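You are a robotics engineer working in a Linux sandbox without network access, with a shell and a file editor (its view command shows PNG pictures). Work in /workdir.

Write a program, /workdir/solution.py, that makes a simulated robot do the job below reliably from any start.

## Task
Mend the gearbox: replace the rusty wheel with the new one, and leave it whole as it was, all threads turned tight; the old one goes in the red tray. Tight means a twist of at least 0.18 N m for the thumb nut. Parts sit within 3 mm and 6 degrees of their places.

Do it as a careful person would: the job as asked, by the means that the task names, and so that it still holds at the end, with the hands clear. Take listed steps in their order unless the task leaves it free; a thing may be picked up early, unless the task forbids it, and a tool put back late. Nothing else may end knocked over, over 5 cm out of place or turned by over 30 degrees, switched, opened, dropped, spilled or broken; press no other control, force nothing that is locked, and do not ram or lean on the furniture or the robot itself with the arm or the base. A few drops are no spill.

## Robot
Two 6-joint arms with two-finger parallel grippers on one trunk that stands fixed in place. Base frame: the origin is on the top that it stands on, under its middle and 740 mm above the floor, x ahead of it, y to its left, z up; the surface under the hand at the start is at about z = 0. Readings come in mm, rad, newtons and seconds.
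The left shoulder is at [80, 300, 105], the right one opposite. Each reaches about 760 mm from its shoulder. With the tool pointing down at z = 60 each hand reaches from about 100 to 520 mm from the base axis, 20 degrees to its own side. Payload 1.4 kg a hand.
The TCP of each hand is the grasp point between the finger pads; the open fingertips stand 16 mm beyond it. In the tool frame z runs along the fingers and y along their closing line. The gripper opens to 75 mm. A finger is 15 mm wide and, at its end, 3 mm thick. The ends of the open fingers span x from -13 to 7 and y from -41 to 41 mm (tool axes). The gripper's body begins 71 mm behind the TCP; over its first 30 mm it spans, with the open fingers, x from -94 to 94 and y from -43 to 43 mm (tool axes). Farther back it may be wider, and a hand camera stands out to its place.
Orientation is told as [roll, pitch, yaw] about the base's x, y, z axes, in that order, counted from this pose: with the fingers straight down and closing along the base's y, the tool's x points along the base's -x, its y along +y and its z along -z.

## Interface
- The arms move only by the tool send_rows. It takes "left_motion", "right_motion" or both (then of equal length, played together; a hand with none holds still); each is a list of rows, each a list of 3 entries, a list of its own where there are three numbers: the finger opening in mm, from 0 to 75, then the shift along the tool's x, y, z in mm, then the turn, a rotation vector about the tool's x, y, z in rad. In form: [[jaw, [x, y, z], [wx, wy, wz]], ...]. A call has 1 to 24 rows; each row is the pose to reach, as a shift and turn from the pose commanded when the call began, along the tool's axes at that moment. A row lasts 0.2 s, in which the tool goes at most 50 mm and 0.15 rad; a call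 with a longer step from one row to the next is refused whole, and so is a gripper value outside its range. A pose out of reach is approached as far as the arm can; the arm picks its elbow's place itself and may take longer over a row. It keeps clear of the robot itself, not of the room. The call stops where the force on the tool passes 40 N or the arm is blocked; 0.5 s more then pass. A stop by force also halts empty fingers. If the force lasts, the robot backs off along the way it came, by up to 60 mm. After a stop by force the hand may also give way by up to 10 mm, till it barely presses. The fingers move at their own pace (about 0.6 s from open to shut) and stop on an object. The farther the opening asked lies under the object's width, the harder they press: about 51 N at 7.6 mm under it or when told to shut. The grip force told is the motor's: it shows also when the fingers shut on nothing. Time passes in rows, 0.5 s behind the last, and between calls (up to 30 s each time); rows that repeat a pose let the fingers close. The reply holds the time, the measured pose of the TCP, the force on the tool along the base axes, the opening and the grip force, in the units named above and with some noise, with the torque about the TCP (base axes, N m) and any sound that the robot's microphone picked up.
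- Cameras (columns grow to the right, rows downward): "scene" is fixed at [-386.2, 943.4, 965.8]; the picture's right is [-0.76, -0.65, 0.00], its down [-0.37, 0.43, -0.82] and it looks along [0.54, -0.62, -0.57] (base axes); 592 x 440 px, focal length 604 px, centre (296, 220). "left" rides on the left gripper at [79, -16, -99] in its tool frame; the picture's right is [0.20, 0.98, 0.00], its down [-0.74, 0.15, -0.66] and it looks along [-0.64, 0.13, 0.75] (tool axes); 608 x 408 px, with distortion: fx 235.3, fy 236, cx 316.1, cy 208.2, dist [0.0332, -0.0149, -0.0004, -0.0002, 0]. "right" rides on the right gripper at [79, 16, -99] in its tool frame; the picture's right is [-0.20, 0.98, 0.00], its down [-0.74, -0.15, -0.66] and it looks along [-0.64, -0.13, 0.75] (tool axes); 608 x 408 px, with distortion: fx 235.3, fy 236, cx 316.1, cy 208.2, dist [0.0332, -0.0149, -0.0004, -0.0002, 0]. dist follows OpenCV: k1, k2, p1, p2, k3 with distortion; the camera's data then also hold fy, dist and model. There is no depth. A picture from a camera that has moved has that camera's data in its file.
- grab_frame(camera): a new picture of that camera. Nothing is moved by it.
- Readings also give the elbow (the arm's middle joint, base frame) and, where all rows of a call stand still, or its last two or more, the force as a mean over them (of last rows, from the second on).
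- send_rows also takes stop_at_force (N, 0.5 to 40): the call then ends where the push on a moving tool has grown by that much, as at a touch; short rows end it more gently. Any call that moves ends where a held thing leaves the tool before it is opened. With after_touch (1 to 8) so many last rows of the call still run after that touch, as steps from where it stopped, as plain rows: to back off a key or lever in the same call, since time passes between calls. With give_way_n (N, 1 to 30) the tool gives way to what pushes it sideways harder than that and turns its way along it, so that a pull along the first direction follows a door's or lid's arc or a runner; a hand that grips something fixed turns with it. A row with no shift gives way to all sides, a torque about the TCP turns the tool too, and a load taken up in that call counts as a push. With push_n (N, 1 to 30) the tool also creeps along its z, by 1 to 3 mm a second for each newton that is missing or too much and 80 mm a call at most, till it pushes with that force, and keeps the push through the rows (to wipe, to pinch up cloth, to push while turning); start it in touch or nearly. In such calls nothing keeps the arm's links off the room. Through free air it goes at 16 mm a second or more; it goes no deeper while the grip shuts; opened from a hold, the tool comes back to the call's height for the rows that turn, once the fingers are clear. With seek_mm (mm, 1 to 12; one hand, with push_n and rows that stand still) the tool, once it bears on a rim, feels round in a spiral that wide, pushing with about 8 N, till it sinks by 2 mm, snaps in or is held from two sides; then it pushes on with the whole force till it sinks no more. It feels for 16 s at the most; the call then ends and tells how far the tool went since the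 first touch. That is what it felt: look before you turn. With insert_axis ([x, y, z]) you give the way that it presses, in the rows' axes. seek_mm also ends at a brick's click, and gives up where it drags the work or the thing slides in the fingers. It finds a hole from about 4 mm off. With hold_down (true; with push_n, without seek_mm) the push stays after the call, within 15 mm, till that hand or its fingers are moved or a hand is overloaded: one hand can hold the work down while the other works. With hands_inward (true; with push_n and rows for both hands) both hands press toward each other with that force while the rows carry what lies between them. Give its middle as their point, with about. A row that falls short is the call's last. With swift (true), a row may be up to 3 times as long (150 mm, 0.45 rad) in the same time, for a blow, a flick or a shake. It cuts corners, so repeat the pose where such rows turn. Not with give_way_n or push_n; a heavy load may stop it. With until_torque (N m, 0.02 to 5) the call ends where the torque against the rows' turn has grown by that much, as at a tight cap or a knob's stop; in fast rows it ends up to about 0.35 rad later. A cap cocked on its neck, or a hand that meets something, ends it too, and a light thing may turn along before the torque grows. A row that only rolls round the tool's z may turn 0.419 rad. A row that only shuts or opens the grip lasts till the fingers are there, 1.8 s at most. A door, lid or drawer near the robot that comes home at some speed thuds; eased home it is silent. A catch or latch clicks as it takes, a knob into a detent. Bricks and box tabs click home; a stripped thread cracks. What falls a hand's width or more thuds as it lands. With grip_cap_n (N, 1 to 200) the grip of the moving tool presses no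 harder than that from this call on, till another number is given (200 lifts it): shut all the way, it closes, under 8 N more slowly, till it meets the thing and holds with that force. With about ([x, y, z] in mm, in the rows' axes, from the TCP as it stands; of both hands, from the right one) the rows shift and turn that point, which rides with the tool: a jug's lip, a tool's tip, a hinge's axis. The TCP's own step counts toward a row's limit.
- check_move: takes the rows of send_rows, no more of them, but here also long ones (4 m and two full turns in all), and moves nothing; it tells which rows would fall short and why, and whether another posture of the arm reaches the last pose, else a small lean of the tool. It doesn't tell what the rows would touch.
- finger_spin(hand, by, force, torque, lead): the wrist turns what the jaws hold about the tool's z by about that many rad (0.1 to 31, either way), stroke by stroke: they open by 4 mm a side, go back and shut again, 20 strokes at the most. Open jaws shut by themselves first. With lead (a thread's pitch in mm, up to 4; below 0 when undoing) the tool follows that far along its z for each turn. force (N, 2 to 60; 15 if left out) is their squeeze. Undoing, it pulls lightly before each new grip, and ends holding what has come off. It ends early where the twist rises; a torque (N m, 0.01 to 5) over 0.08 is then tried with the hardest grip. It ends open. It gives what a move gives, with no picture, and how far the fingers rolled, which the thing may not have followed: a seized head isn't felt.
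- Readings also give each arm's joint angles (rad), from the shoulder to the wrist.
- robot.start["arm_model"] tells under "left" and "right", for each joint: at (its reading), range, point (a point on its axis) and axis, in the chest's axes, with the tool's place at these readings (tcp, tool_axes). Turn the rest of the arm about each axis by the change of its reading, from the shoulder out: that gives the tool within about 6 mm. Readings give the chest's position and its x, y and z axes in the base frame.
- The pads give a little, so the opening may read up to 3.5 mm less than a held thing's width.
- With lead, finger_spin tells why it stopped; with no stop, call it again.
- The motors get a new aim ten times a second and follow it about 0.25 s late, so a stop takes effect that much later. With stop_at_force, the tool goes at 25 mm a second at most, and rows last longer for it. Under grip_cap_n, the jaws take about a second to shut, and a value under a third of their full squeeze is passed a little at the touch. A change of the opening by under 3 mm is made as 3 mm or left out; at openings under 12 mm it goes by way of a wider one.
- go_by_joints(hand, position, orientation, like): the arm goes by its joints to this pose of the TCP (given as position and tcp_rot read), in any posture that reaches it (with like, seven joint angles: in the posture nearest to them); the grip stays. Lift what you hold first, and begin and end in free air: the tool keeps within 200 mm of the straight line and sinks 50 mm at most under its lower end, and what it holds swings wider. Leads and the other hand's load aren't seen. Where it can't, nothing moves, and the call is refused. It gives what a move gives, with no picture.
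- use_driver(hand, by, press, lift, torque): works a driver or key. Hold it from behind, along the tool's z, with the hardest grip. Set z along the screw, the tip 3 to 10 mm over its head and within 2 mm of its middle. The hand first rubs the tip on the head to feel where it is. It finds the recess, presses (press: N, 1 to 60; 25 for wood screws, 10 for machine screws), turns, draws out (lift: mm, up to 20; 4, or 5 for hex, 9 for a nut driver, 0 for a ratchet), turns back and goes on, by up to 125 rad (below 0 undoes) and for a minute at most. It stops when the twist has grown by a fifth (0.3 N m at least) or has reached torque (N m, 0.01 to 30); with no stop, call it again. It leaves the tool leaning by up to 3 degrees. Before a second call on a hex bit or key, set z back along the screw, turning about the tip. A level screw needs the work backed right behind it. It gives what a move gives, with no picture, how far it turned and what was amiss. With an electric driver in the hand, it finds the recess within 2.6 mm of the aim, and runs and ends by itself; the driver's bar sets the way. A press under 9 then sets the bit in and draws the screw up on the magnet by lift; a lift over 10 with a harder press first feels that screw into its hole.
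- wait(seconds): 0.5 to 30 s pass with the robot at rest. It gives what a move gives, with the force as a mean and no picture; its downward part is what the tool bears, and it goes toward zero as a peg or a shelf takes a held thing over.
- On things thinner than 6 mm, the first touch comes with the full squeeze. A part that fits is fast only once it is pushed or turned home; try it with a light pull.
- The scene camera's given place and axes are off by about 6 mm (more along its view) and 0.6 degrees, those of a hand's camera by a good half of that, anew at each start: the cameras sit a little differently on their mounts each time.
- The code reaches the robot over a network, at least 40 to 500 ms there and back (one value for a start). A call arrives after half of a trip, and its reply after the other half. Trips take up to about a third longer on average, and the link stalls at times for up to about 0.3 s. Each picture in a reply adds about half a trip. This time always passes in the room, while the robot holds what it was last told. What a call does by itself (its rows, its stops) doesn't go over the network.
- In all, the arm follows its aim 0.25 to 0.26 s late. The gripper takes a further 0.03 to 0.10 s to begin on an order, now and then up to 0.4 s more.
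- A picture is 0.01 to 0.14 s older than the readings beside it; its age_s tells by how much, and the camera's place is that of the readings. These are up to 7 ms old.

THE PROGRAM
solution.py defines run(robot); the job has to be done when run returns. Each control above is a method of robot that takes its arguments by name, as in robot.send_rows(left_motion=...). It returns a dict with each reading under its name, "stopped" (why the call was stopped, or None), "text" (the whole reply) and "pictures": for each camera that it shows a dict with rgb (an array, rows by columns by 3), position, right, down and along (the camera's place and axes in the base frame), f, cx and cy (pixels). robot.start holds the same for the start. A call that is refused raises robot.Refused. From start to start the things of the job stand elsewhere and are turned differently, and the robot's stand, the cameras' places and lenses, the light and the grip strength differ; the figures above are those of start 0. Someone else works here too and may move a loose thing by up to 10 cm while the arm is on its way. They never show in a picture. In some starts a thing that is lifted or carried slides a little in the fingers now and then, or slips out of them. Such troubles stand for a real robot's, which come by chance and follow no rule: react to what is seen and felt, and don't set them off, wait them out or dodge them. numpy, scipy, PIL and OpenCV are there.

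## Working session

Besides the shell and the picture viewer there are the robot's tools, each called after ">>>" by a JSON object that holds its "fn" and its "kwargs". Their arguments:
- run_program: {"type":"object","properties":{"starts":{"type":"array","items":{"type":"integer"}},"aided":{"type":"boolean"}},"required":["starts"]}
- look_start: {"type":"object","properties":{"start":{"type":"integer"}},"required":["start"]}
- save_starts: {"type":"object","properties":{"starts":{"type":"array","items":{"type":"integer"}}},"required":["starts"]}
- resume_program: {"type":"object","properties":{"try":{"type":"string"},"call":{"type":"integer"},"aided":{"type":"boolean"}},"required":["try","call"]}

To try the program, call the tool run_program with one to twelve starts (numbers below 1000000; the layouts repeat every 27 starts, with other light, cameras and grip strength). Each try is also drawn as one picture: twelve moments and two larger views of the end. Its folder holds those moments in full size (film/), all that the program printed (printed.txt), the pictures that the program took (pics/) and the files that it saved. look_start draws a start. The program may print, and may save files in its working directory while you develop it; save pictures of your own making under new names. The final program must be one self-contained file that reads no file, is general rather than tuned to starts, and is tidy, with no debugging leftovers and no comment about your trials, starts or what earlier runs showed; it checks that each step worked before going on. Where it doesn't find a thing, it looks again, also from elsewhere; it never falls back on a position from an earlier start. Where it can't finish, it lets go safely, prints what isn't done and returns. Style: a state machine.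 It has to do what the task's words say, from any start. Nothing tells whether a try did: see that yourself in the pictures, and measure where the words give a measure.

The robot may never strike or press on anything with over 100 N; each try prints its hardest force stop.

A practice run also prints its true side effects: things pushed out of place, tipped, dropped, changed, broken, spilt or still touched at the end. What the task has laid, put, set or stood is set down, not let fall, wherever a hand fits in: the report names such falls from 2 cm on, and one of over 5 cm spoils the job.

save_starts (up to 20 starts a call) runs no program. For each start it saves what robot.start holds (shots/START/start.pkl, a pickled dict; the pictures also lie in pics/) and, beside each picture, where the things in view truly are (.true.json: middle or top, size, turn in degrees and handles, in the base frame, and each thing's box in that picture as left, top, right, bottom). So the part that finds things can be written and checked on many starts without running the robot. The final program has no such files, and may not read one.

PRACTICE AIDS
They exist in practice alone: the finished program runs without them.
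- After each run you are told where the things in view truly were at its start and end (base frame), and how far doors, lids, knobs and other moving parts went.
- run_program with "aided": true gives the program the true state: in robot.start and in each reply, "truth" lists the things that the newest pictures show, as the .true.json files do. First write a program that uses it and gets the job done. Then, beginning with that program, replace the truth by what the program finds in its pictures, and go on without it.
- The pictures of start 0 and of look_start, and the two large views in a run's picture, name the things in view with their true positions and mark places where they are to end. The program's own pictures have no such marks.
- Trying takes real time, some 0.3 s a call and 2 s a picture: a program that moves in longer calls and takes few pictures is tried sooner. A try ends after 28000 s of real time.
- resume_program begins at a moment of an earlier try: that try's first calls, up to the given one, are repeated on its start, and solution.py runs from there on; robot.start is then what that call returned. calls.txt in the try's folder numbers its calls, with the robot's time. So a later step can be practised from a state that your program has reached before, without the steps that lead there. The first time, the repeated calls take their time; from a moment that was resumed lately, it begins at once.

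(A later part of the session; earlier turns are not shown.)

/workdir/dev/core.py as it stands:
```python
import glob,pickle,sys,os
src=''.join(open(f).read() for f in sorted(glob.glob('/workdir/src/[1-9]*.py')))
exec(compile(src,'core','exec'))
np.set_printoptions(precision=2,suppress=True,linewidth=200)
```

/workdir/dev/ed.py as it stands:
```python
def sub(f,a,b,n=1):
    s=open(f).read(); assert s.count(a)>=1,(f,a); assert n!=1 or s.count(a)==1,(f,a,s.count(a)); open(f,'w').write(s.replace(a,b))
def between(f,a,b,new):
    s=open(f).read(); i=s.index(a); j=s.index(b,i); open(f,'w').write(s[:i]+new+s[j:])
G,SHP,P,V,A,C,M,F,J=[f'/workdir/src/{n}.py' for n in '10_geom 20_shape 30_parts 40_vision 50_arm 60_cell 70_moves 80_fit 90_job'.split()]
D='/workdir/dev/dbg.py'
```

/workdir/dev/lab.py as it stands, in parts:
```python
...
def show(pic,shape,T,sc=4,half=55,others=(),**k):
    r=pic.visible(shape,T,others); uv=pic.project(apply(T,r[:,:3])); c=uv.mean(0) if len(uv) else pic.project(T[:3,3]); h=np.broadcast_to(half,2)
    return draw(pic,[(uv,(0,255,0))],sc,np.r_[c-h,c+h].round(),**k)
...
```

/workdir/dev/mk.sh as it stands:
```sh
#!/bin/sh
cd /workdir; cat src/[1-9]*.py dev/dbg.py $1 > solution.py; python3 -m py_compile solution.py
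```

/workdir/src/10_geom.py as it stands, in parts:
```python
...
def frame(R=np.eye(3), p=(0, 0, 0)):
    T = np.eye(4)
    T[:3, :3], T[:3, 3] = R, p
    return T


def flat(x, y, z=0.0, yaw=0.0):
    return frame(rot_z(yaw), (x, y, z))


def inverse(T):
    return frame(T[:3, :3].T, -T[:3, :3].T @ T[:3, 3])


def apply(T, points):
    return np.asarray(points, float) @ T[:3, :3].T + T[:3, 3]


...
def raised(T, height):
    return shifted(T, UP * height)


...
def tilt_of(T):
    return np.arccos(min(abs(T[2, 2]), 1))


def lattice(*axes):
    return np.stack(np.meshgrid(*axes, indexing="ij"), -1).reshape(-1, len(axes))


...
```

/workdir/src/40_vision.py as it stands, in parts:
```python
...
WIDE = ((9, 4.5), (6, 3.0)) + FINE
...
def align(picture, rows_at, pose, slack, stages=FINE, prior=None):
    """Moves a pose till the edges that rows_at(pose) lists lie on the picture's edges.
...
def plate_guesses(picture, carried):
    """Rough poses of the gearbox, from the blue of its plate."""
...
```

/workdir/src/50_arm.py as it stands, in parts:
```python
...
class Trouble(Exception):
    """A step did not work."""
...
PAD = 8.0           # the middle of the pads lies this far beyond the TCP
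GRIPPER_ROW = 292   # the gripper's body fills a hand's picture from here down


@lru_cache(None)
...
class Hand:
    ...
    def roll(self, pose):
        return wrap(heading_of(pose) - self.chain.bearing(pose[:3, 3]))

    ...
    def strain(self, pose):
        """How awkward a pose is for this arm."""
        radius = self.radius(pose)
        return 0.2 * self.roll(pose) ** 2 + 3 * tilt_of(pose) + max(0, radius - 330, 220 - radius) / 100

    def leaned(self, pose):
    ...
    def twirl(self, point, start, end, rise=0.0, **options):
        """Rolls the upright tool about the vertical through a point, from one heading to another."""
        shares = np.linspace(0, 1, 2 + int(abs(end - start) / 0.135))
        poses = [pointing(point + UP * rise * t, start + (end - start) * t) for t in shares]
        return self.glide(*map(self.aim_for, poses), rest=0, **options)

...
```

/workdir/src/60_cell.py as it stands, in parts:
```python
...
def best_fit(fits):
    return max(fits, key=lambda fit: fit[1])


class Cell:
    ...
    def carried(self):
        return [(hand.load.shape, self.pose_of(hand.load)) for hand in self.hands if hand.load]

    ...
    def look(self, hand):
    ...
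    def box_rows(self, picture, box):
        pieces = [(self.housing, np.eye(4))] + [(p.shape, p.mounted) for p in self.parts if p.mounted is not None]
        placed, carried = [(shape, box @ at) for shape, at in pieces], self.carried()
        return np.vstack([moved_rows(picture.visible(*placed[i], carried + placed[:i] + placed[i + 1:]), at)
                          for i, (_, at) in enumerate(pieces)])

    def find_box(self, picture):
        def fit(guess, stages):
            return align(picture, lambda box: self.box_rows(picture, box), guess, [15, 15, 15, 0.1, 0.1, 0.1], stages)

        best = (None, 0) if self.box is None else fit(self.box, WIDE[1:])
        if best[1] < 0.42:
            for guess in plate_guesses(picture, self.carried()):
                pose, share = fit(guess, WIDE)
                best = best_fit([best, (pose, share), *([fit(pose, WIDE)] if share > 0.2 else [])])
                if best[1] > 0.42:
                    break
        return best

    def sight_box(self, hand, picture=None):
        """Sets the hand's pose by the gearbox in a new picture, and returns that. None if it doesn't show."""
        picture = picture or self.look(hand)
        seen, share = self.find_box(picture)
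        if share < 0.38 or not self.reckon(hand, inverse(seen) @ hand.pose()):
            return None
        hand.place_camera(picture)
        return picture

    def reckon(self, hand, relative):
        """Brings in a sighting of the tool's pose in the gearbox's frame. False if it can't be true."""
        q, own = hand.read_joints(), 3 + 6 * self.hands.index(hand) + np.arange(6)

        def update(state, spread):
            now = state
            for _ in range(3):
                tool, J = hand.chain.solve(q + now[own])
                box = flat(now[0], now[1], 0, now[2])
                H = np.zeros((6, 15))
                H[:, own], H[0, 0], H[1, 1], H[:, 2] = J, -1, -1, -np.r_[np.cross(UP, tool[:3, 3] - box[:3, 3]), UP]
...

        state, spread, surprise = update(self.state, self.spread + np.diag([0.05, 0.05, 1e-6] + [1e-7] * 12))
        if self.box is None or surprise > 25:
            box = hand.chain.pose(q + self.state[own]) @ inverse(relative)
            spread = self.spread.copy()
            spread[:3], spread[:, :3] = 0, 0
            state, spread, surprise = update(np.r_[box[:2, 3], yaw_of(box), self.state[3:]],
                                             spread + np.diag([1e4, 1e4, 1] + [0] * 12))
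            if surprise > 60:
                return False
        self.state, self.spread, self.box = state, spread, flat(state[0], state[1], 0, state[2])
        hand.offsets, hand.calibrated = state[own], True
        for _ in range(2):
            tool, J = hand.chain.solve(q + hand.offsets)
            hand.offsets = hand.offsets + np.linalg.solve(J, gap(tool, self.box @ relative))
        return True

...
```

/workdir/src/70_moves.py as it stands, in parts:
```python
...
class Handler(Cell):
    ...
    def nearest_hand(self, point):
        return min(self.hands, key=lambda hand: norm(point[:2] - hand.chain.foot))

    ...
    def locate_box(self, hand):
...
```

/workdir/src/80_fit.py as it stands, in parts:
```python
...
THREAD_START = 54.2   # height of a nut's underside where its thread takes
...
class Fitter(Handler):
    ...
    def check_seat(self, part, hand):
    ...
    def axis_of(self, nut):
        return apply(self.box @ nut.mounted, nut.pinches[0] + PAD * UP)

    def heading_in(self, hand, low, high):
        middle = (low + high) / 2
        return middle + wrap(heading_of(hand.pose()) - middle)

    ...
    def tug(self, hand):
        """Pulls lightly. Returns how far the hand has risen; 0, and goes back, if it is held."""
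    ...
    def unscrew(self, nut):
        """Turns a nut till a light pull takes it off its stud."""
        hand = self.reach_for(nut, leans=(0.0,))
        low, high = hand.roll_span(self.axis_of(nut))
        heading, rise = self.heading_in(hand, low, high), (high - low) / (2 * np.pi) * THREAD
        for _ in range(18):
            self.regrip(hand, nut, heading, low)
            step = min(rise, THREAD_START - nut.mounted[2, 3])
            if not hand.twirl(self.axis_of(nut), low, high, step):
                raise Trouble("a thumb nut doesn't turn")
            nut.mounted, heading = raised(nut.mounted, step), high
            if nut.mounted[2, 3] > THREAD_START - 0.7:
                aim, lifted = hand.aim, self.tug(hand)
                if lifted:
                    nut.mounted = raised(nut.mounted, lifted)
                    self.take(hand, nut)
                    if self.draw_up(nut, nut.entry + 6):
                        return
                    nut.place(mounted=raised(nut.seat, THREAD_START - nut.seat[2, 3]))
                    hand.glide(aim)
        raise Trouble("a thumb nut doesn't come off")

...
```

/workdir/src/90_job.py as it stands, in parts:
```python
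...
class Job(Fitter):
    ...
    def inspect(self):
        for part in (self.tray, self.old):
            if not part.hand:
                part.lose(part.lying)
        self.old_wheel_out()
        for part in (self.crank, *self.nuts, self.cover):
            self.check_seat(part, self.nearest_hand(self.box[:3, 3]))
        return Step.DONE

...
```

View /tmp/g.png

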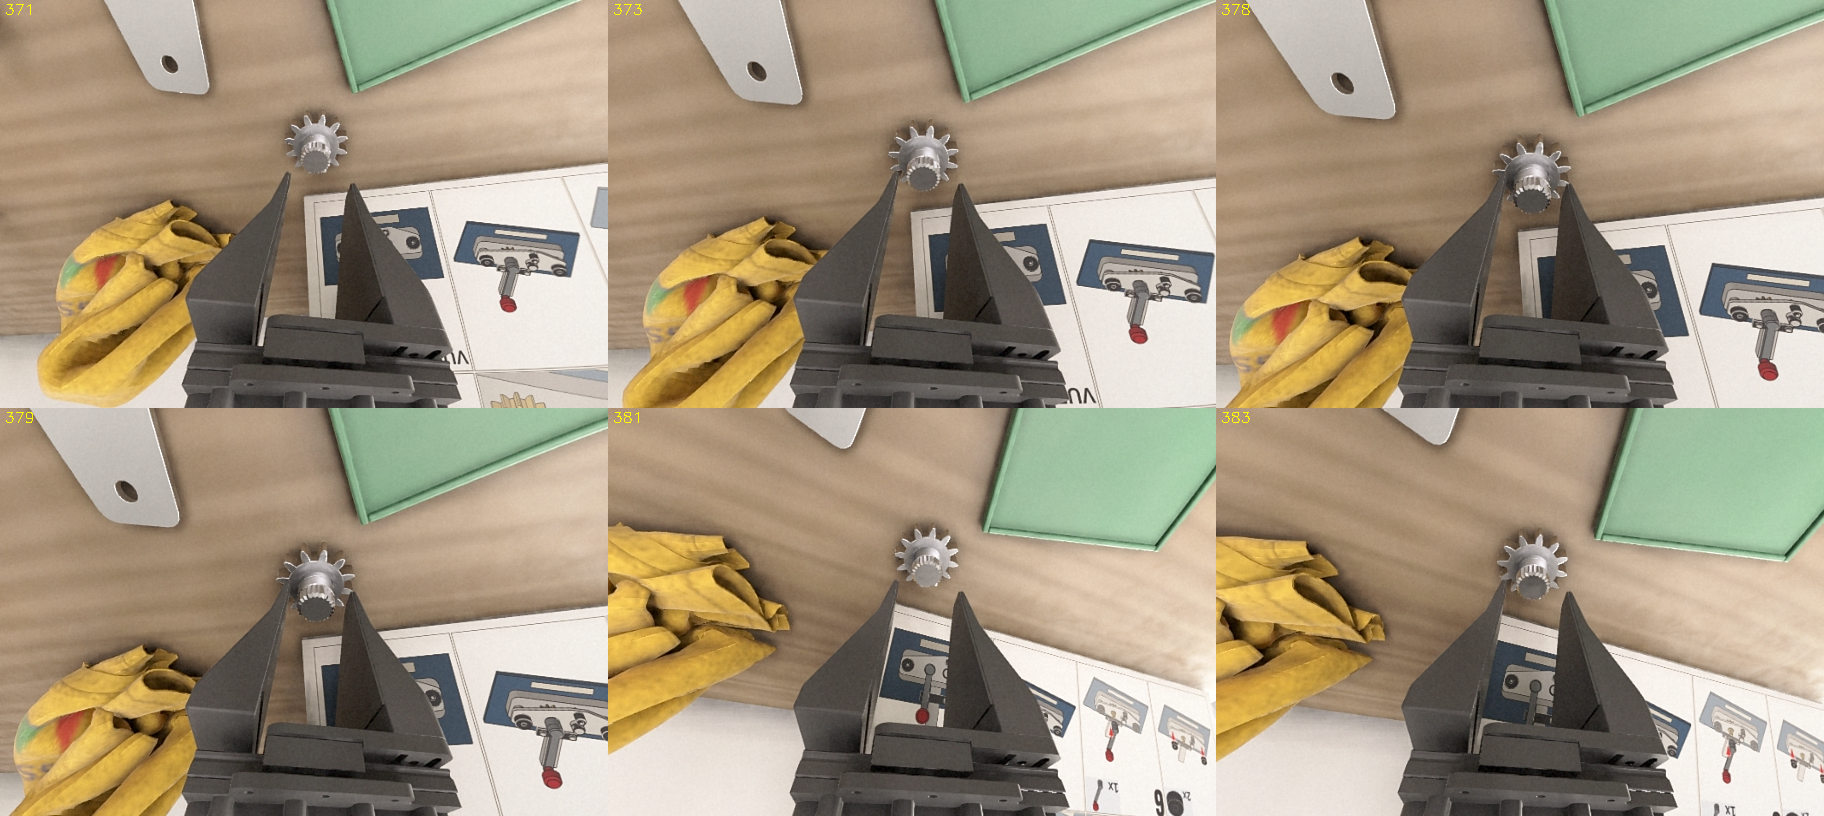

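```bash
cd /workdir && cat > /tmp/e.py <<'E'
exec(open('/workdir/dev/ed.py').read())
between(C,'    def find_box(self, picture):','    def sight_box(self','''    def find_box(self, picture):
        """The gearbox's pose and the share of edges found. Its two ends look much alike, so both ways are tried."""
        def fit(guess, stages):
            pose, share = align(picture, lambda box: self.box_rows(picture, box), guess, [15] * 3 + [0.1] * 3, stages)
            return pose, share - 0.12 * (self.box is not None and pose[:2, 0] @ self.box[:2, 0] < 0)

        best = (None, 0) if self.box is None else fit(self.box, WIDE[1:])
        for guess in plate_guesses(picture, self.carried()) if best[1] < 0.42 else ():
            for turn in (0, np.pi):
                pose, share = fit(guess @ flat(0, 0, 0, turn), WIDE)
                best = best_fit([best, (pose, share), *([fit(pose, WIDE)] if share > 0.2 else [])])
            if best[1] > 0.42:
                break
        return best

''')
sub(C,'''        """Sets the hand's pose by the gearbox in a new picture, and returns that. None if it doesn't show."""
        picture = picture or self.look(hand)
        seen, share = self.find_box(picture)
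        if share < 0.38 or not self.reckon(hand, inverse(seen) @ hand.pose()):
''','''        """Sets the hand's pose by the gearbox in a new picture, and returns that. None if too little of it shows."""
        picture = picture or self.look(hand)
        seen, share = self.find_box(picture)
        edges = share * self.box_rows(picture, seen)[:, 13].sum() if share > 0.38 else 0
        if edges < 100 or not self.reckon(hand, inverse(seen) @ hand.pose(), plain=edges > 180):
''')
sub(C,'''    def reckon(self, hand, relative):
        """Brings in a sighting of the tool's pose in the gearbox's frame. False if it can't be true."""
''','''    def reckon(self, hand, relative, plain):
        """Brings in a sighting of the tool's pose in the gearbox's frame. False if it can't be true.

        Only a plain view may tell that the gearbox stands elsewhere than was thought.
        """
''')
sub(C,'            if surprise > 60:\n','            if surprise > 60 or not plain:\n')
sub(J,'''        for part in (self.crank, *self.nuts, self.cover):
            self.check_seat(part, self.nearest_hand(self.box[:3, 3]))
''','''        hand = self.nearest_hand(self.box[:3, 3])
        self.locate_box(hand)
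        for part in (self.crank, *self.nuts, self.cover):
            self.check_seat(part, hand)
''')
sub(A,'''        """How awkward a pose is for this arm."""
        radius = self.radius(pose)
        return 0.2 * self.roll(pose) ** 2 + 3 * tilt_of(pose) + max(0, radius - 330, 220 - radius) / 100
''','''        """How awkward a pose is for this arm, and how far the gripper then juts toward what stands at the back."""
        radius, jut = self.radius(pose), max(0, apply(pose, GRIPPER_BODY)[:, 0].max() - 450)
        return 0.2 * self.roll(pose) ** 2 + 3 * tilt_of(pose) + max(0, radius - 330, 220 - radius) / 100 + jut / 50
''')
sub(A,'''GRIPPER_ROW = 292   # the gripper's body fills a hand's picture from here down
''','''GRIPPER_ROW = 292   # the gripper's body fills a hand's picture from here down
GRIPPER_BODY = lattice([-94, 94], [-48, 48], [-71])
''')
between(F,'''            step = min(rise, THREAD_START - nut.mounted[2, 3])''','''                aim, lifted = hand.aim, self.tug(hand)''','''            step = min(rise, THREAD_START - nut.mounted[2, 3])
            near_tip = nut.mounted[2, 3] + step > THREAD_START - 0.7   # there it may cock and turn the gearbox along
            ran = hand.twirl(self.axis_of(nut), low, high, step, **({"until_torque": 0.26} if near_tip else {}))
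            if not (ran or near_tip):
                raise Trouble("a thumb nut doesn't turn")
            nut.mounted, heading = raised(nut.mounted, step), high if ran else self.heading_in(hand, low, high)
            if near_tip:
''')
E
python3 /tmp/e.py && sed -n '/def unscrew/,/def twist/p' src/80_fit.py && awk 'length>120{print FILENAME": "FNR}' src/*.py; cat src/10_geom.py | sed -n 1,112p | grep -n "def lattice" -A4; grep -h "twirl" runs/03[57]*/log.txt | head -60 | cut -c1-190
```

```text
    def unscrew(self, nut):
        """Turns a nut till a light pull takes it off its stud."""
        hand = self.reach_for(nut, leans=(0.0,))
        low, high = hand.roll_span(self.axis_of(nut))
        heading, rise = self.heading_in(hand, low, high), (high - low) / (2 * np.pi) * THREAD
        for _ in range(18):
            self.regrip(hand, nut, heading, low)
            step = min(rise, THREAD_START - nut.mounted[2, 3])
            near_tip = nut.mounted[2, 3] + step > THREAD_START - 0.7   # there it may cock and turn the gearbox along
            ran = hand.twirl(self.axis_of(nut), low, high, step, **({"until_torque": 0.26} if near_tip else {}))
            if not (ran or near_tip):
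                raise Trouble("a thumb nut doesn't turn")
            nut.mounted, heading = raised(nut.mounted, step), high if ran else self.heading_in(hand, low, high)
            if near_tip:
                aim, lifted = hand.aim, self.tug(hand)
                if lifted:
                    nut.mounted = raised(nut.mounted, lifted)
                    self.take(hand, nut)
                    if self.draw_up(nut, nut.entry + 6):
                        return
                    nut.place(mounted=raised(nut.seat, THREAD_START - nut.seat[2, 3]))
                    hand.glide(aim)
        raise Trouble("a thumb nut doesn't come off")

    def twist(self, hand):
104:def lattice(*axes):
105-    return np.stack(np.meshgrid(*axes, indexing="ij"), -1).reshape(-1, len(axes))
106-
107-
108-def proper(R):
[68 97s]   < twirl [224.19  52.01  65.7 ] -0.23 -3.09 = True l p=[223.8  50.3  65.6] hd=-3.08 tilt=0.00 lead=[0.3 1.8 0.1] F=[1.8, -3.9, 0.8] Mz=0.01 jaw=39.9
[71 106s]   < twirl [224.19  52.01  65.7 ] -3.09 1.11 0.84 = True l p=[225.   52.2  65.6] hd=1.10 tilt=0.01 lead=[-0.9  0.   0.8] F=[2.9, -5.7, 0.6] Mz=-0.06 jaw=27.9
[74 114s]   < twirl [224.19  52.01  66.54] 1.11 -3.09 = True l p=[223.4  50.8  65.8] hd=-3.08 tilt=0.00 lead=[0.9 1.1 0.8] F=[0.3, -2.6, 0.0] Mz=0.01 jaw=40.9
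[77 124s]   < twirl [224.19  52.01  66.54] -3.09 1.11 0.84 = True l p=[224.8  52.6  66.1] hd=1.10 tilt=0.01 lead=[-0.6 -0.6  1.5] F=[0.8, 0.8, 0.9] Mz=-0.1 jaw=27.9
[80 132s]   < twirl [224.19  52.01  67.37] 1.11 -3.09 = True l p=[224.3  51.2  67.8] hd=-3.08 tilt=0.00 lead=[ 0.   0.9 -0.5] F=[1.2, -4.5, 1.6] Mz=0.02 jaw=40.9
[83 142s]   < twirl [224.19  52.01  67.37] -3.09 1.11 0.84 = True l p=[225.1  52.4  67.7] hd=1.10 tilt=0.01 lead=[-1.  -0.4  0.6] F=[2.8, -3.7, 2.3] Mz=-0.1 jaw=27.9
[86 151s]   < twirl [224.19  52.01  68.21] 1.11 -3.09 = True l p=[223.8  51.2  67.8] hd=-3.08 tilt=0.00 lead=[0.4 0.8 0.5] F=[0.7, -2.6, 1.2] Mz=0.05 jaw=40.9
[89 160s]   < twirl [224.19  52.01  68.21] -3.09 1.11 0.84 = True l p=[224.9  52.9  67.8] hd=1.11 tilt=0.01 lead=[-0.9 -0.8  1.2] F=[-2.2, 1.6, -0.5] Mz=-0.05 jaw=27.9
[92 168s]   < twirl [224.19  52.01  69.04] 1.11 -3.09 = True l p=[223.2  51.5  68.4] hd=-3.08 tilt=0.00 lead=[1.  0.6 0.7] F=[1.3, -3.9, 1.4] Mz=0.04 jaw=40.9
[95 177s]   < twirl [224.19  52.01  69.04] -3.09 1.11 0.84 = True l p=[225.2  52.9  67.9] hd=1.11 tilt=0.01 lead=[-1.2 -0.8  2. ] F=[0.0, -1.8, 3.1] Mz=-0.1 jaw=28.1
[98 186s]   < twirl [224.19  52.01  69.88] 1.11 -3.09 = True l p=[223.4  51.2  69.6] hd=-3.08 tilt=0.00 lead=[0.8 1.  0.4] F=[-0.8, -1.4, -0.9] Mz=0.07 jaw=41.2
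[101 195s]   < twirl [224.19  52.01  69.88] -3.09 1.11 0.84 = True l p=[224.9  52.2  69.6] hd=1.10 tilt=0.01 lead=[-0.7 -0.1  1.3] F=[2.2, -1.8, 0.9] Mz=-0.06 jaw=27.9
[104 204s]   < twirl [224.19  52.01  70.71] 1.11 -3.09 = True l p=[224.3  51.3  70.9] hd=-3.08 tilt=0.00 lead=[-0.2  0.8 -0.1] F=[1.0, -4.2, 0.9] Mz=0.08 jaw=40.9
[107 213s]   < twirl [224.19  52.01  70.71] -3.09 1.11 0.84 = True l p=[224.4  52.2  70.1] hd=1.10 tilt=0.01 lead=[-0.2 -0.   1.5] F=[-0.6, 2.4, -0.3] Mz=-0.07 jaw=27.9
[110 222s]   < twirl [224.19  52.01  71.55] 1.11 -3.09 = True l p=[224.2  51.9  71.2] hd=-3.08 tilt=0.00 lead=[0.1 0.2 0.4] F=[0.5, -3.3, 1.5] Mz=0.07 jaw=40.9
[113 231s]   < twirl [224.19  52.01  71.55] -3.09 1.11 0.84 = True l p=[225.   52.4  71.3] hd=1.10 tilt=0.01 lead=[-0.7 -0.3  1.1] F=[3.9, -4.7, 0.5] Mz=0.02 jaw=27.9
[116 240s]   < twirl [224.19  52.01  72.38] 1.11 -3.09 = True l p=[224.1  50.4  72.8] hd=-3.09 tilt=0.00 lead=[ 0.1  1.6 -0.2] F=[-0.2, -1.9, -0.1] Mz=0.04 jaw=40.9
[119 249s]   < twirl [224.19  52.01  72.38] -3.09 1.11 0.84 = True l p=[225.4  52.3  72.5] hd=1.11 tilt=0.01 lead=[-1.3 -0.3  1. ] F=[3.3, -4.2, 0.6] Mz=-0.04 jaw=27.9
[143 283s]   < twirl [267.97 -88.72  65.7 ] 0.56 -1.21 = True r p=[268.4 -89.3  64. ] hd=-1.20 tilt=0.00 lead=[-0.4  0.7  1.7] F=[4.4, 1.2, 1.0] Mz=0.05 jaw=42.6
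[146 292s]   < twirl [267.97 -88.72  65.7 ] -1.21 2.89 0.82 = True r p=[267.9 -88.9  66.5] hd=2.88 tilt=0.01 lead=[0.  0.2 0. ] F=[0.8, 0.3, 1.2] Mz=-0.04 jaw=28.6
[149 301s]   < twirl [267.97 -88.72  66.52] 2.89 -1.21 = True r p=[269.3 -89.5  65.5] hd=-1.20 tilt=0.00 lead=[-1.3  0.8  1. ] F=[2.6, 1.8, 0.1] Mz=0.03 jaw=40.5
[152 310s]   < twirl [267.97 -88.72  66.52] -1.21 2.89 0.82 = True r p=[268.  -88.9  67.6] hd=2.87 tilt=0.01 lead=[ 0.   0.2 -0.2] F=[0.2, 1.9, -0.2] Mz=-0.07 jaw=28.1
[155 319s]   < twirl [267.97 -88.72  67.33] 2.89 -1.21 = True r p=[268.7 -89.8  66.7] hd=-1.21 tilt=0.01 lead=[-0.6  1.1  0.8] F=[2.7, 1.6, 0.2] Mz=0.06 jaw=41.2
[158 327s]   < twirl [267.97 -88.72  67.33] -1.21 2.89 0.82 = True r p=[267.9 -89.   68.8] hd=2.88 tilt=0.01 lead=[ 0.2  0.4 -0.5] F=[0.6, 1.6, 1.3] Mz=-0.06 jaw=28.1
[161 336s]   < twirl [267.97 -88.72  68.15] 2.89 -1.21 = True r p=[269.6 -89.3  66.9] hd=-1.20 tilt=0.01 lead=[-1.6  0.6  1.2] F=[-0.7, -0.8, -0.6] Mz=0.09 jaw=41.2
[164 345s]   < twirl [267.97 -88.72  68.15] -1.21 2.89 0.82 = True r p=[267.9 -88.9  69. ] hd=2.87 tilt=0.01 lead=[ 0.   0.3 -0. ] F=[-0.1, -0.2, 0.8] Mz=-0.12 jaw=28.6
[167 354s]   < twirl [267.97 -88.72  68.96] 2.89 -1.21 = True r p=[269.7 -88.9  67.8] hd=-1.20 tilt=0.01 lead=[-1.8  0.1  1.1] F=[1.5, 1.2, 0.2] Mz=0.09 jaw=41.6
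[170 362s]   < twirl [267.97 -88.72  68.96] -1.21 2.89 0.82 = True r p=[268.2 -89.1  69.8] hd=2.87 tilt=0.01 lead=[-0.4  0.4  0. ] F=[-0.9, -0.5, 1.7] Mz=-0.04 jaw=28.8
[173 371s]   < twirl [267.97 -88.72  69.78] 2.89 -1.21 = True r p=[270.  -88.6  69.3] hd=-1.21 tilt=0.01 lead=[-2.   0.   0.4] F=[1.3, 0.9, 1.4] Mz=0.05 jaw=40.7
[176 380s]   < twirl [267.97 -88.72  69.78] -1.21 2.89 0.82 = True r p=[268.6 -89.5  71.1] hd=2.87 tilt=0.00 lead=[-0.6  0.8 -0.6] F=[0.5, 0.7, 2.6] Mz=-0.09 jaw=28.6
[179 389s]   < twirl [267.97 -88.72  70.59] 2.89 -1.21 = True r p=[269.7 -88.4  69.5] hd=-1.20 tilt=0.01 lead=[-1.8 -0.3  1. ] F=[2.8, 1.9, 0.8] Mz=0.05 jaw=41.6
[182 398s]   < twirl [267.97 -88.72  70.59] -1.21 2.89 0.82 = True r p=[268.3 -88.8  71.6] hd=2.88 tilt=0.00 lead=[-0.4  0.2 -0.1] F=[2.7, 3.2, 1.9] Mz=-0.07 jaw=27.9
[185 407s]   < twirl [267.97 -88.72  71.41] 2.89 -1.21 = True r p=[269.7 -89.   70.9] hd=-1.21 tilt=0.00 lead=[-1.6  0.3  0.7] F=[2.3, 1.4, 0.4] Mz=0.07 jaw=40.9
[188 416s]   < twirl [267.97 -88.72  71.41] -1.21 2.89 0.82 = True r p=[268.2 -89.1  72.9] hd=2.88 tilt=0.01 lead=[-0.2  0.4 -0.7] F=[0.6, 2.1, 2.1] Mz=-0.08 jaw=28.1
[191 424s]   < twirl [267.97 -88.72  72.23] 2.89 -1.21 = True r p=[269.1 -88.7  70.8] hd=-1.20 tilt=0.00 lead=[-1.1  0.   1.5] F=[3.4, 2.3, 1.1] Mz=0.02 jaw=41.2
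[194 433s]   < twirl [267.97 -88.72  72.23] -1.21 2.89 0.82 = True r p=[267.5 -88.3  73. ] hd=2.88 tilt=0.01 lead=[ 0.4 -0.5  0.1] F=[2.3, 3.5, 1.8] Mz=-0.07 jaw=28.6
[199 444s]   < twirl [267.97 -88.72  73.04] 2.89 -1.21 = True r p=[270.3 -88.8  72.1] hd=-1.20 tilt=0.01 lead=[-2.3  0.   0.9] F=[1.9, 0.6, 0.1] Mz=0.05 jaw=41.6
[202 453s]   < twirl [267.97 -88.72  73.04] -1.21 2.89 0.66 = True r p=[268.9 -89.1  73.8] hd=2.89 tilt=0.01 lead=[-0.8  0.4 -0.1] F=[-1.0, -1.3, 0.6] Mz=-0.06 jaw=28.8
[412 676s]   < twirl [223.24  54.36  70.2 ] -0.21 -3.08 -0.57 = False l p=[223.1  53.5  73.3] hd=-0.26 tilt=0.00 lead=[0. 0. 0.] F=[1.0, 0.1, 0.6] Mz=-0.06 jaw=28.8
[413 677s]   < twirl [223.24  54.36  73.13] -0.26 -0.32 = True l p=[223.1  53.6  73.3] hd=-0.29 tilt=0.00 lead=[ 0.1  0.8 -0.1] F=[0.1, -1.6, 0.2] Mz=0.1 jaw=28.8
[414 678s]   < twirl [223.24  54.36  73.13] -0.32 -0.38 = True l p=[222.3  53.6  73.4] hd=-0.35 tilt=0.00 lead=[ 0.9  0.7 -0.2] F=[-2.2, 1.8, -2.2] Mz=0.07 jaw=28.8
[415 679s]   < twirl [223.24  54.36  73.13] -0.38 -0.44 = True l p=[222.5  53.3  73.3] hd=-0.42 tilt=0.01 lead=[ 0.8  1.1 -0.1] F=[-0.4, 0.1, 0.7] Mz=0.09 jaw=28.8
[416 680s]   < twirl [223.24  54.36  73.13] -0.44 -0.50 = True l p=[222.4  53.5  73.3] hd=-0.47 tilt=0.01 lead=[ 0.8  0.9 -0.2] F=[-1.1, 2.3, -1.4] Mz=0.07 jaw=28.8
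[417 681s]   < twirl [223.24  54.36  73.13] -0.50 -0.56 = True l p=[222.6  53.6  73.3] hd=-0.54 tilt=0.01 lead=[ 0.6  0.8 -0.2] F=[-1.8, 2.8, 0.1] Mz=0.06 jaw=28.8
[418 685s]   < twirl [223.24  54.36  69.63] -0.56 -3.08 -0.50 = True l p=[223.7  53.4  72.8] hd=-3.06 tilt=0.00 lead=[-0.2  0.9 -3.6] F=[0.5, -0.7, 3.8] Mz=0.0 jaw=28.8
[421 694s]   < twirl [223.24  54.36  72.63] -3.06 1.12 = True l p=[223.4  54.5  71.4] hd=1.12 tilt=0.00 lead=[-0.3 -0.2  1.3] F=[1.0, -0.5, 0.0] Mz=0.02 jaw=40.7
[424 703s]   < twirl [223.24  54.36  69.13] 1.12 -3.08 -0.84 = True l p=[222.5  53.6  71.2] hd=-3.06 tilt=0.01 lead=[ 0.9  0.8 -2.9] F=[0.4, -3.7, 3.7] Mz=0.09 jaw=28.8
[427 712s]   < twirl [223.24  54.36  71.79] -3.06 1.12 = True l p=[224.1  55.3  71.4] hd=1.13 tilt=0.00 lead=[-0.9 -1.1  0.5] F=[2.6, -2.5, 0.1] Mz=-0.06 jaw=40.7
[430 721s]   < twirl [223.24  54.36  70.79] 1.12 -3.08 -0.84 = True l p=[221.9  53.7  71.4] hd=-3.06 tilt=0.00 lead=[ 1.4  0.6 -1.5] F=[-0.4, 2.2, 1.2] Mz=0.06 jaw=28.8
[433 730s]   < twirl [223.24  54.36  70.96] -3.06 1.12 = True l p=[223.8  53.3  70.2] hd=1.12 tilt=0.00 lead=[-0.6  1.3  0.7] F=[1.8, -1.7, 0.8] Mz=-0.03 jaw=40.7
[436 739s]   < twirl [223.24  54.36  69.96] 1.12 -3.08 -0.84 = True l p=[223.2  53.9  70.2] hd=-3.06 tilt=0.00 lead=[-0.   0.5 -1.2] F=[0.4, -1.5, 2.3] Mz=0.02 jaw=28.8
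[439 748s]   < twirl [223.24  54.36  70.12] -3.06 1.12 = True l p=[223.9  53.8  69.3] hd=1.12 tilt=0.00 lead=[-0.7  0.7  0.8] F=[3.4, -2.3, 2.3] Mz=-0.03 jaw=40.7
[442 757s]   < twirl [223.24  54.36  69.12] 1.12 -3.08 -0.84 = True l p=[223.   54.4  69.3] hd=-3.06 tilt=0.00 lead=[ 0.2  0.  -0.9] F=[-1.5, 2.9, 0.4] Mz=0.08 jaw=28.8
[445 766s]   < twirl [223.24  54.36  69.29] -3.06 1.12 = True l p=[224.1  54.2  69.1] hd=1.12 tilt=0.00 lead=[-1.   0.2  0.3] F=[0.9, -0.9, 0.4] Mz=-0.04 jaw=40.7
[448 774s]   < twirl [223.24  54.36  68.29] 1.12 -3.08 -0.84 = True l p=[222.5  53.9  68.5] hd=-3.06 tilt=0.00 lead=[ 0.8  0.4 -1. ] F=[-1.6, -0.2, 3.1] Mz=0.05 jaw=28.8
[451 783s]   < twirl [223.24  54.36  68.45] -3.06 1.12 = True l p=[224.3  54.2  67.7] hd=1.12 tilt=0.00 lead=[-1.1  0.2  0.9] F=[0.1, 1.8, -0.5] Mz=-0.08 jaw=40.7
[454 792s]   < twirl [223.24  54.36  67.45] 1.12 -3.08 -0.84 = True l p=[223.   54.2  67.4] hd=-3.06 tilt=0.01 lead=[ 0.2  0.2 -0.9] F=[1.7, -4.4, 4.2] Mz=0.08 jaw=28.8
[457 801s]   < twirl [223.24  54.36  67.61] -3.06 1.12 = True l p=[224.   54.7  67.3] hd=1.13 tilt=0.00 lead=[-0.9 -0.3  0.4] F=[2.0, -3.7, 2.2] Mz=-0.02 jaw=40.7
[460 810s]   < twirl [223.24  54.36  66.61] 1.12 -3.08 -0.84 = True l p=[221.8  53.6  66.8] hd=-3.06 tilt=0.00 lead=[ 1.5  0.8 -1.1] F=[-1.2, 2.1, 0.0] Mz=0.06 jaw=28.8
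[463 818s]   < twirl [223.24  54.36  66.78] -3.06 1.12 = True l p=[224.3  55.2  65.4] hd=1.12 tilt=0.00 lead=[-1.3 -0.8  1.5] F=[3.1, -2.4, 1.6] Mz=-0.08 jaw=40.7
```

```bash
cd /workdir && cp /tmp/sight.pkl /tmp/sight0.pkl && OMP_NUM_THREADS=1 timeout 575 python3 dev/sight.py && sed -i "s/^ok=.*/ok=[a for a in A if a['share']>.38 and a['found']>=100]/" /tmp/a.py && python3 /tmp/a.py | sed -n '1,/total by kind/p;/first/p'
```

```text
(no output)
```

```bash
cd /workdir && tail -15 dev/plan.py | cut -c1-250; cat dev/drops.py | cut -c1-220; cat dev/slip.py | cut -c1-220
```

```text
            for _ in range(30):
                T=shifted(q.lying,[*(rng.uniform(-1,1,2)*70),0]); P=apply(T,q.shape.skin)
                if j.clearance(P,q)>10 and j.table.was_bare(T[None,:3,3]).all(): 
                    old=apply(q.lying,q.shape.skin); q.lying=T
                    if q is j.tray or q.lying[2,3]<4:
                        m=np.zeros_like(j.table.bare); cv2.fillConvexPoly(m,cv2.convexHull(j.table.cells(old)[:,::-1].astype(np.int32)),1); j.table.bare|=cv2.dilate(m,np.ones((5,5)))
                    break
    try: simulate(j,rng,log); r='ok'
    except Trouble as e: r='FAIL '+str(e)+f' {j.new.lying[:2,3] if j.new.lying is not None else 0} r={j.hands[1].radius(j.pose_of(j.new)):.0f}'
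    return f'{k} s{seed} {time.time()-t:.0f}s {r} '+' '.join(log).replace(' (','('),picture(j,f'{k} s{seed}')
if __name__=='__main__' and sys.argv[1]=='sim':
    from multiprocessing import Pool
    ks=range(27) if sys.argv[2]=='all' else eval(sys.argv[2]); out=Pool(2).map(trial,[(k,s) for s in map(int,sys.argv[3:]) for k in ks],1)
    for o in out: print(o[0])
    tile([o[1] for o in out],3)

def run(robot):
    DBG.start={k:v for k,v in robot.start.items() if k!='pictures'}; j=Job(robot); DBG.job=j; DBG.link=j.link
    rnd=np.random.default_rng(int(abs(robot.start['left_position'][0]*1000+robot.start['right_position'][2]*10)))
    DBG.save=False
    try:
        j.survey(); j.crank_off(); j.nuts_off(); j.cover_off()
    except Exception:
        print(traceback.format_exc()); return
    out=[]
    for part in (j.old,j.new,*j.nuts,j.crank,j.cover):
        try:
            DBG.save=False
            seat=j.seat_for(part,part.seat); hand=part.hand
            start=j.box@raised(seat,80-seat[2,3])
            if part in (j.cover,j.crank): start=start@flat(0,0,0,rnd.uniform(-.3,.3))
            a=rnd.uniform(0,2*np.pi); d=np.array([np.cos(a),np.sin(a),0]); k=int(rnd.integers(0,4))
            start=shifted(start,d*rnd.uniform(0,25))@inverse(part.held)
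            j.travel(hand,start)
            aims=[hand.aim_for(hand.leaned(shifted(start,d*26*i))) for i in range(1,k+3)]
            try: hand.play(aims,[0]*k+[part.width+14]*2)
            except Trouble as t: print(t)
            if part.hand: part.lose(hand.pose()@part.held)
            near=part.lying.copy()
            hand.shift(UP*50)
            DBG.save=True; ns=[]
            h=j.nearest_hand(near[:3,3])
            for roll in (0,0.9,-0.9,0.4):
                if j.view(h,near[:3,3]*[1,1,0]+20*UP,roll):
                    p=j.sight_box(h); ns.append((DBG.n,None if p is None else p.camera,j.box))
            out.append(dict(part=j.parts.index(part),near=near,looks=ns,extra=snapshot()))
            pickle.dump(out,open('drops.pkl','wb'))
        except Exception as e:
            print(part.name,e)
            try:
                j.recover()
                if part.hand: j.park(part)
            except Exception as e: print(e)

# forced slips: once for each chosen (part, direction), during a carry
PLAN=None; STOP_AFTER=None
_hop=Handler.hop
def hop(self,hand,goal,jaw=None):
    part=hand.load
    if PLAN and part and not part.fallen:
        key=('nut' if 'nut' in part.name else part.name.split()[0])+('+' if norm((goal[:2,3]-self.box[:2,3]))<110 else '-')
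        if key in PLAN and norm(gap(hand.pose(),goal)[:2])>60:
            PLAN.remove(key); glide=hand.glide
            def g(*aims,**k):
                rows=[]
                for start, aim in zip([hand.aim, *aims], aims):
                    way = gap(start, aim); n = int(np.ceil(max(norm(way[:3]) / 30, norm(way[3:]) / 0.14, 1e-3)))
                    rows += [nudged(start, way * i / n) for i in range(1, n + 1)]
                d=np.array([norm((r[:2,3]-self.box[:2,3])) for r in rows]); seat=(self.box@part.seat)[:2,3]
                ok=[i for i in range(1,min(len(rows),22)) if norm(rows[i][:2,3]-seat)<REACH] or [min(len(rows)-1,5)]
                k=int(RND.choice(ok)); say('FORCED SLIP',key,k,'of',len(rows),rows[k][:3,3].round())
                hand.load=None
                hand.play(rows[:k+2],([0]*k+[part.width+14]*2)[:len(rows[:k+2])]); hand.load=part
                hand.grip(0)
            hand.glide=g
            try: _hop(self,hand,goal,jaw)
            finally: del hand.glide
            return
    _hop(self,hand,goal,jaw)
Handler.hop=hop
REACH=130
_run=run
def run(robot):
    global RND,PLAN
    RND=np.random.default_rng(int(abs(robot.start['left_position'][0]*1000+robot.start['right_position'][2]*10)))
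    PLAN=list(plan()); _run(robot)
def plan():
    p=list(RND.choice(['crank-','nut-','cover-','rusty-','new+','cover+','nut+','nut+','crank+'],3,replace=False)); builtins.print('PLAN',[str(x) for x in p]); return p
```

```bash
cd /workdir && (OMP_NUM_THREADS=1 python3 dev/sight.py; sed -i "s/^ok=.*/ok=[a for a in A if a['share']>.38 and a['found']>=100]/" /tmp/a.py; python3 /tmp/a.py | sed -n '1,/total by kind/p;/first/p'; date)
```

```text
Still running in the background as job /tmp/bash_jobs.1000/3778d0ebd89e (pid 13629).
```

```bash
cat /tmp/bash_jobs.1000/3778d0ebd89e/stdout /tmp/bash_jobs.1000/3778d0ebd89e/stderr
```

```text
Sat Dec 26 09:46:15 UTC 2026
2331
2192
check_seat 277 found [104. 114. 268. 364. 418.] inside [0.21 0.27 0.55 0.83 0.89]
locate_box 199 found [251. 301. 367. 454. 483.] inside [0.59 0.66 0.71 0.91 0.93]
look_about 441 found [108. 115. 139. 192. 283.] inside [0.23 0.26 0.35 0.65 0.76]
run 106 found [117. 146. 176. 312. 366.] inside [0.26 0.27 0.48 0.75 0.94]
see_box 1169 found [177. 194. 211. 335. 372.] inside [0.67 0.75 0.79 0.86 0.9 ]
odd
023_start73 630 check_seat dy -4 tilt 6.0 z -13 share 0.38 found 212 inside 0.54 dist 412 [598. 115.]
025_start1 533 look_about dy -1 tilt 4.8 z -8 share 0.40 found 155 inside 0.58 dist 246 [ 88. 219.]
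025_start1 535 look_about dy -2 tilt 6.8 z -13 share 0.39 found 118 inside 0.50 dist 232 [ 66. 223.]
025_start1 537 look_about dy -2 tilt 5.2 z -11 share 0.49 found 110 inside 0.36 dist 227 [ 45. 250.]
025_start13 75 look_about dy 2 tilt 2.9 z 3 share 0.50 found 116 inside 0.27 dist 256 [691. 125.]
025_start3 85 look_about dy 2 tilt 4.3 z -5 share 0.52 found 126 inside 0.34 dist 474 [646. 142.]
025_start3 207 see_box dy 1 tilt 3.0 z 1 share 0.65 found 474 inside 0.92 dist 241 [409. 150.]
026_start4 715 look_about dy 1 tilt 1.8 z -10 share 0.59 found 387 inside 0.74 dist 534 [567. 205.]
026_start4 737 look_about dy 180 tilt 0.1 z 1 share 0.42 found 305 inside 0.97 dist 521 [530. 228.]
026_start4 758 look_about dy 180 tilt 0.1 z 0 share 0.42 found 304 inside 0.99 dist 522 [527. 229.]
026_start4 791 look_about dy -180 tilt 0.7 z 2 share 0.49 found 244 inside 1.00 dist 446 [385. 246.]
033_start118 604 check_seat dy -2 tilt 5.4 z -12 share 0.40 found 224 inside 0.57 dist 419 [597. 128.]
037_start133 255 look_about dy 1 tilt 3.2 z 5 share 0.48 found 164 inside 0.75 dist 277 [393. 268.]
037_start133 257 look_about dy 0 tilt 2.8 z -3 share 0.49 found 119 inside 0.60 dist 273 [392. 285.]
037_start133 305 look_about dy -179 tilt 0.2 z -2 share 0.45 found 260 inside 0.68 dist 313 [506.  74.]
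037_start133 313 look_about dy -180 tilt 0.9 z -3 share 0.39 found 189 inside 0.64 dist 268 [ 60. 177.]
037_start133 317 look_about dy -180 tilt 0.2 z 1 share 0.40 found 139 inside 0.54 dist 243 [ 29. 201.]
037_start133 752 check_seat dy 180 tilt 0.9 z -3 share 0.43 found 121 inside 0.43 dist 395 [631.  94.]
total by kind
first flipped []
first [0.53 0.53 0.61]
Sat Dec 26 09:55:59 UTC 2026
```

```bash
cd /workdir && OMP_NUM_THREADS=1 timeout 570 python3 dev/plan.py sim all 0 101 > /tmp/plan.txt; grep -c " ok " /tmp/plan.txt; grep -v " ok " /tmp/plan.txt | cut -c1-250; head -27 /tmp/plan.txt | cut -c1-170
```

```text
54
0 s0 2s ok cra:r(1.6) thu:l(0.8) thu:r(1.2) cov:l(1.1) rus:r | new:l cov:l thu:l thu:r cra:r
1 s0 3s ok cra:r(1.0) thu:l(0.6) thu:r(0.6) cov:l(1.0) rus:r | new:l cov:l thu:l thu:r cra:r
2 s0 4s ok cra:l(1.0) thu:l(1.0) thu:r(0.4) cov:l(1.0) rus:r | new:l cov:l thu:l thu:r cra:l
3 s0 3s ok cra:l(0.8) thu:l(1.5) thu:r(0.9) cov:l(1.1) rus:r | new:l cov:l thu:l thu:r cra:l
4 s0 3s ok cra:l(1.6) thu:l(2.1) thu:r(0.6) cov:l(1.6) rus:r | new:l cov:l thu:l thu:r cra:l
5 s0 3s ok cra:r(1.1) thu:l(0.6) thu:r(1.4) cov:l(1.0) rus:r | new:l cov:l thu:l thu:r cra:r
6 s0 3s ok cra:r(1.2) thu:l(1.4) thu:r(0.5) cov:l(1.0) rus:r | new:l cov:l thu:l thu:r cra:r
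7 s0 3s ok cra:r(2.6) thu:r(2.0) thu:r(2.8) cov:l(1.0) rus:r | new:l cov:l thu:r thu:r cra:r
8 s0 3s ok cra:r(1.6) thu:l(1.3) thu:r(0.9) cov:l(0.9) rus:r | new:l cov:l thu:l thu:r cra:r
9 s0 3s ok cra:r(1.0) thu:l(0.5) thu:r(1.2) cov:l(1.0) rus:r | new:l cov:l thu:l thu:r cra:r
10 s0 3s ok cra:r(2.8) thu:l(0.6) thu:r(1.8) cov:l(1.0) rus:r | new:l cov:l thu:l thu:r cra:r
11 s0 7s ok cra:r(1.1) thu:r(0.8) thu:r(1.6) cov:r(0.9) rus:r | new:l/0.4 cov:r thu:r thu:r cra:r
12 s0 4s ok cra:r(1.1) thu:l(0.7) thu:r(1.1) cov:l(1.1) rus:r | new:l cov:l thu:l thu:r cra:r
13 s0 4s ok cra:r(1.8) thu:r(1.1) thu:r(1.9) cov:r(1.7) rus:r | new:r cov:r thu:r thu:r cra:r
14 s0 4s ok cra:r(1.2) thu:l(0.7) thu:r(0.5) cov:l(0.9) rus:r | new:l cov:l thu:l thu:r cra:r
15 s0 4s ok cra:l(1.9) thu:l(1.7) thu:r(0.5) cov:l(1.0) rus:r | new:l cov:l thu:l thu:r cra:l
16 s0 3s ok cra:r(1.3) thu:l(1.2) thu:r(1.8) cov:r(2.0) rus:r | new:l cov:r thu:l thu:r cra:r
17 s0 4s ok cra:r(1.9) thu:l(0.9) thu:r(0.7) cov:l(1.1) rus:r | new:l cov:l thu:l thu:r cra:r
18 s0 3s ok cra:r(1.9) thu:l(1.0) thu:r(1.8) cov:r(1.0) rus:r | new:l cov:r thu:l thu:r cra:r
19 s0 4s ok cra:r(1.3) thu:l(0.5) thu:r(2.0) cov:l(1.2) rus:r | new:lt cov:l thu:l thu:r cra:r
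20 s0 5s ok cra:r(2.3) thu:r(3.0) thu:r(3.1) cov:r(0.8) rus:r | new:l cov:r thu:l thu:r cra:r
21 s0 3s ok cra:l(1.5) thu:l(1.1) thu:r(0.9) cov:l(1.5) rus:r | new:l cov:l thu:l thu:r cra:l
22 s0 3s ok cra:r(1.5) thu:l(0.7) thu:r(1.0) cov:l(1.0) rus:r | new:l cov:l thu:l thu:r cra:r
23 s0 4s ok cra:r(2.4) thu:r(1.6) thu:r(2.3) cov:r(1.0) rus:r | new:l cov:r thu:r thu:r cra:r
24 s0 3s ok cra:r(2.4) thu:l(0.5) thu:r(2.8) cov:r(1.8) rus:r | new:l cov:r thu:l thu:r cra:r
25 s0 3s ok cra:r(2.2) thu:r(1.5) thu:r(2.1) cov:l(0.8) rus:r | new:l cov:l thu:r thu:r cra:r
26 s0 3s ok cra:r(1.2) thu:l(1.1) thu:r(1.1) cov:l(1.0) rus:r | new:l cov:l thu:l thu:r cra:r
```

```bash
cd /workdir && sh dev/mk.sh dev/slip.py && echo built
```

```text
built
```

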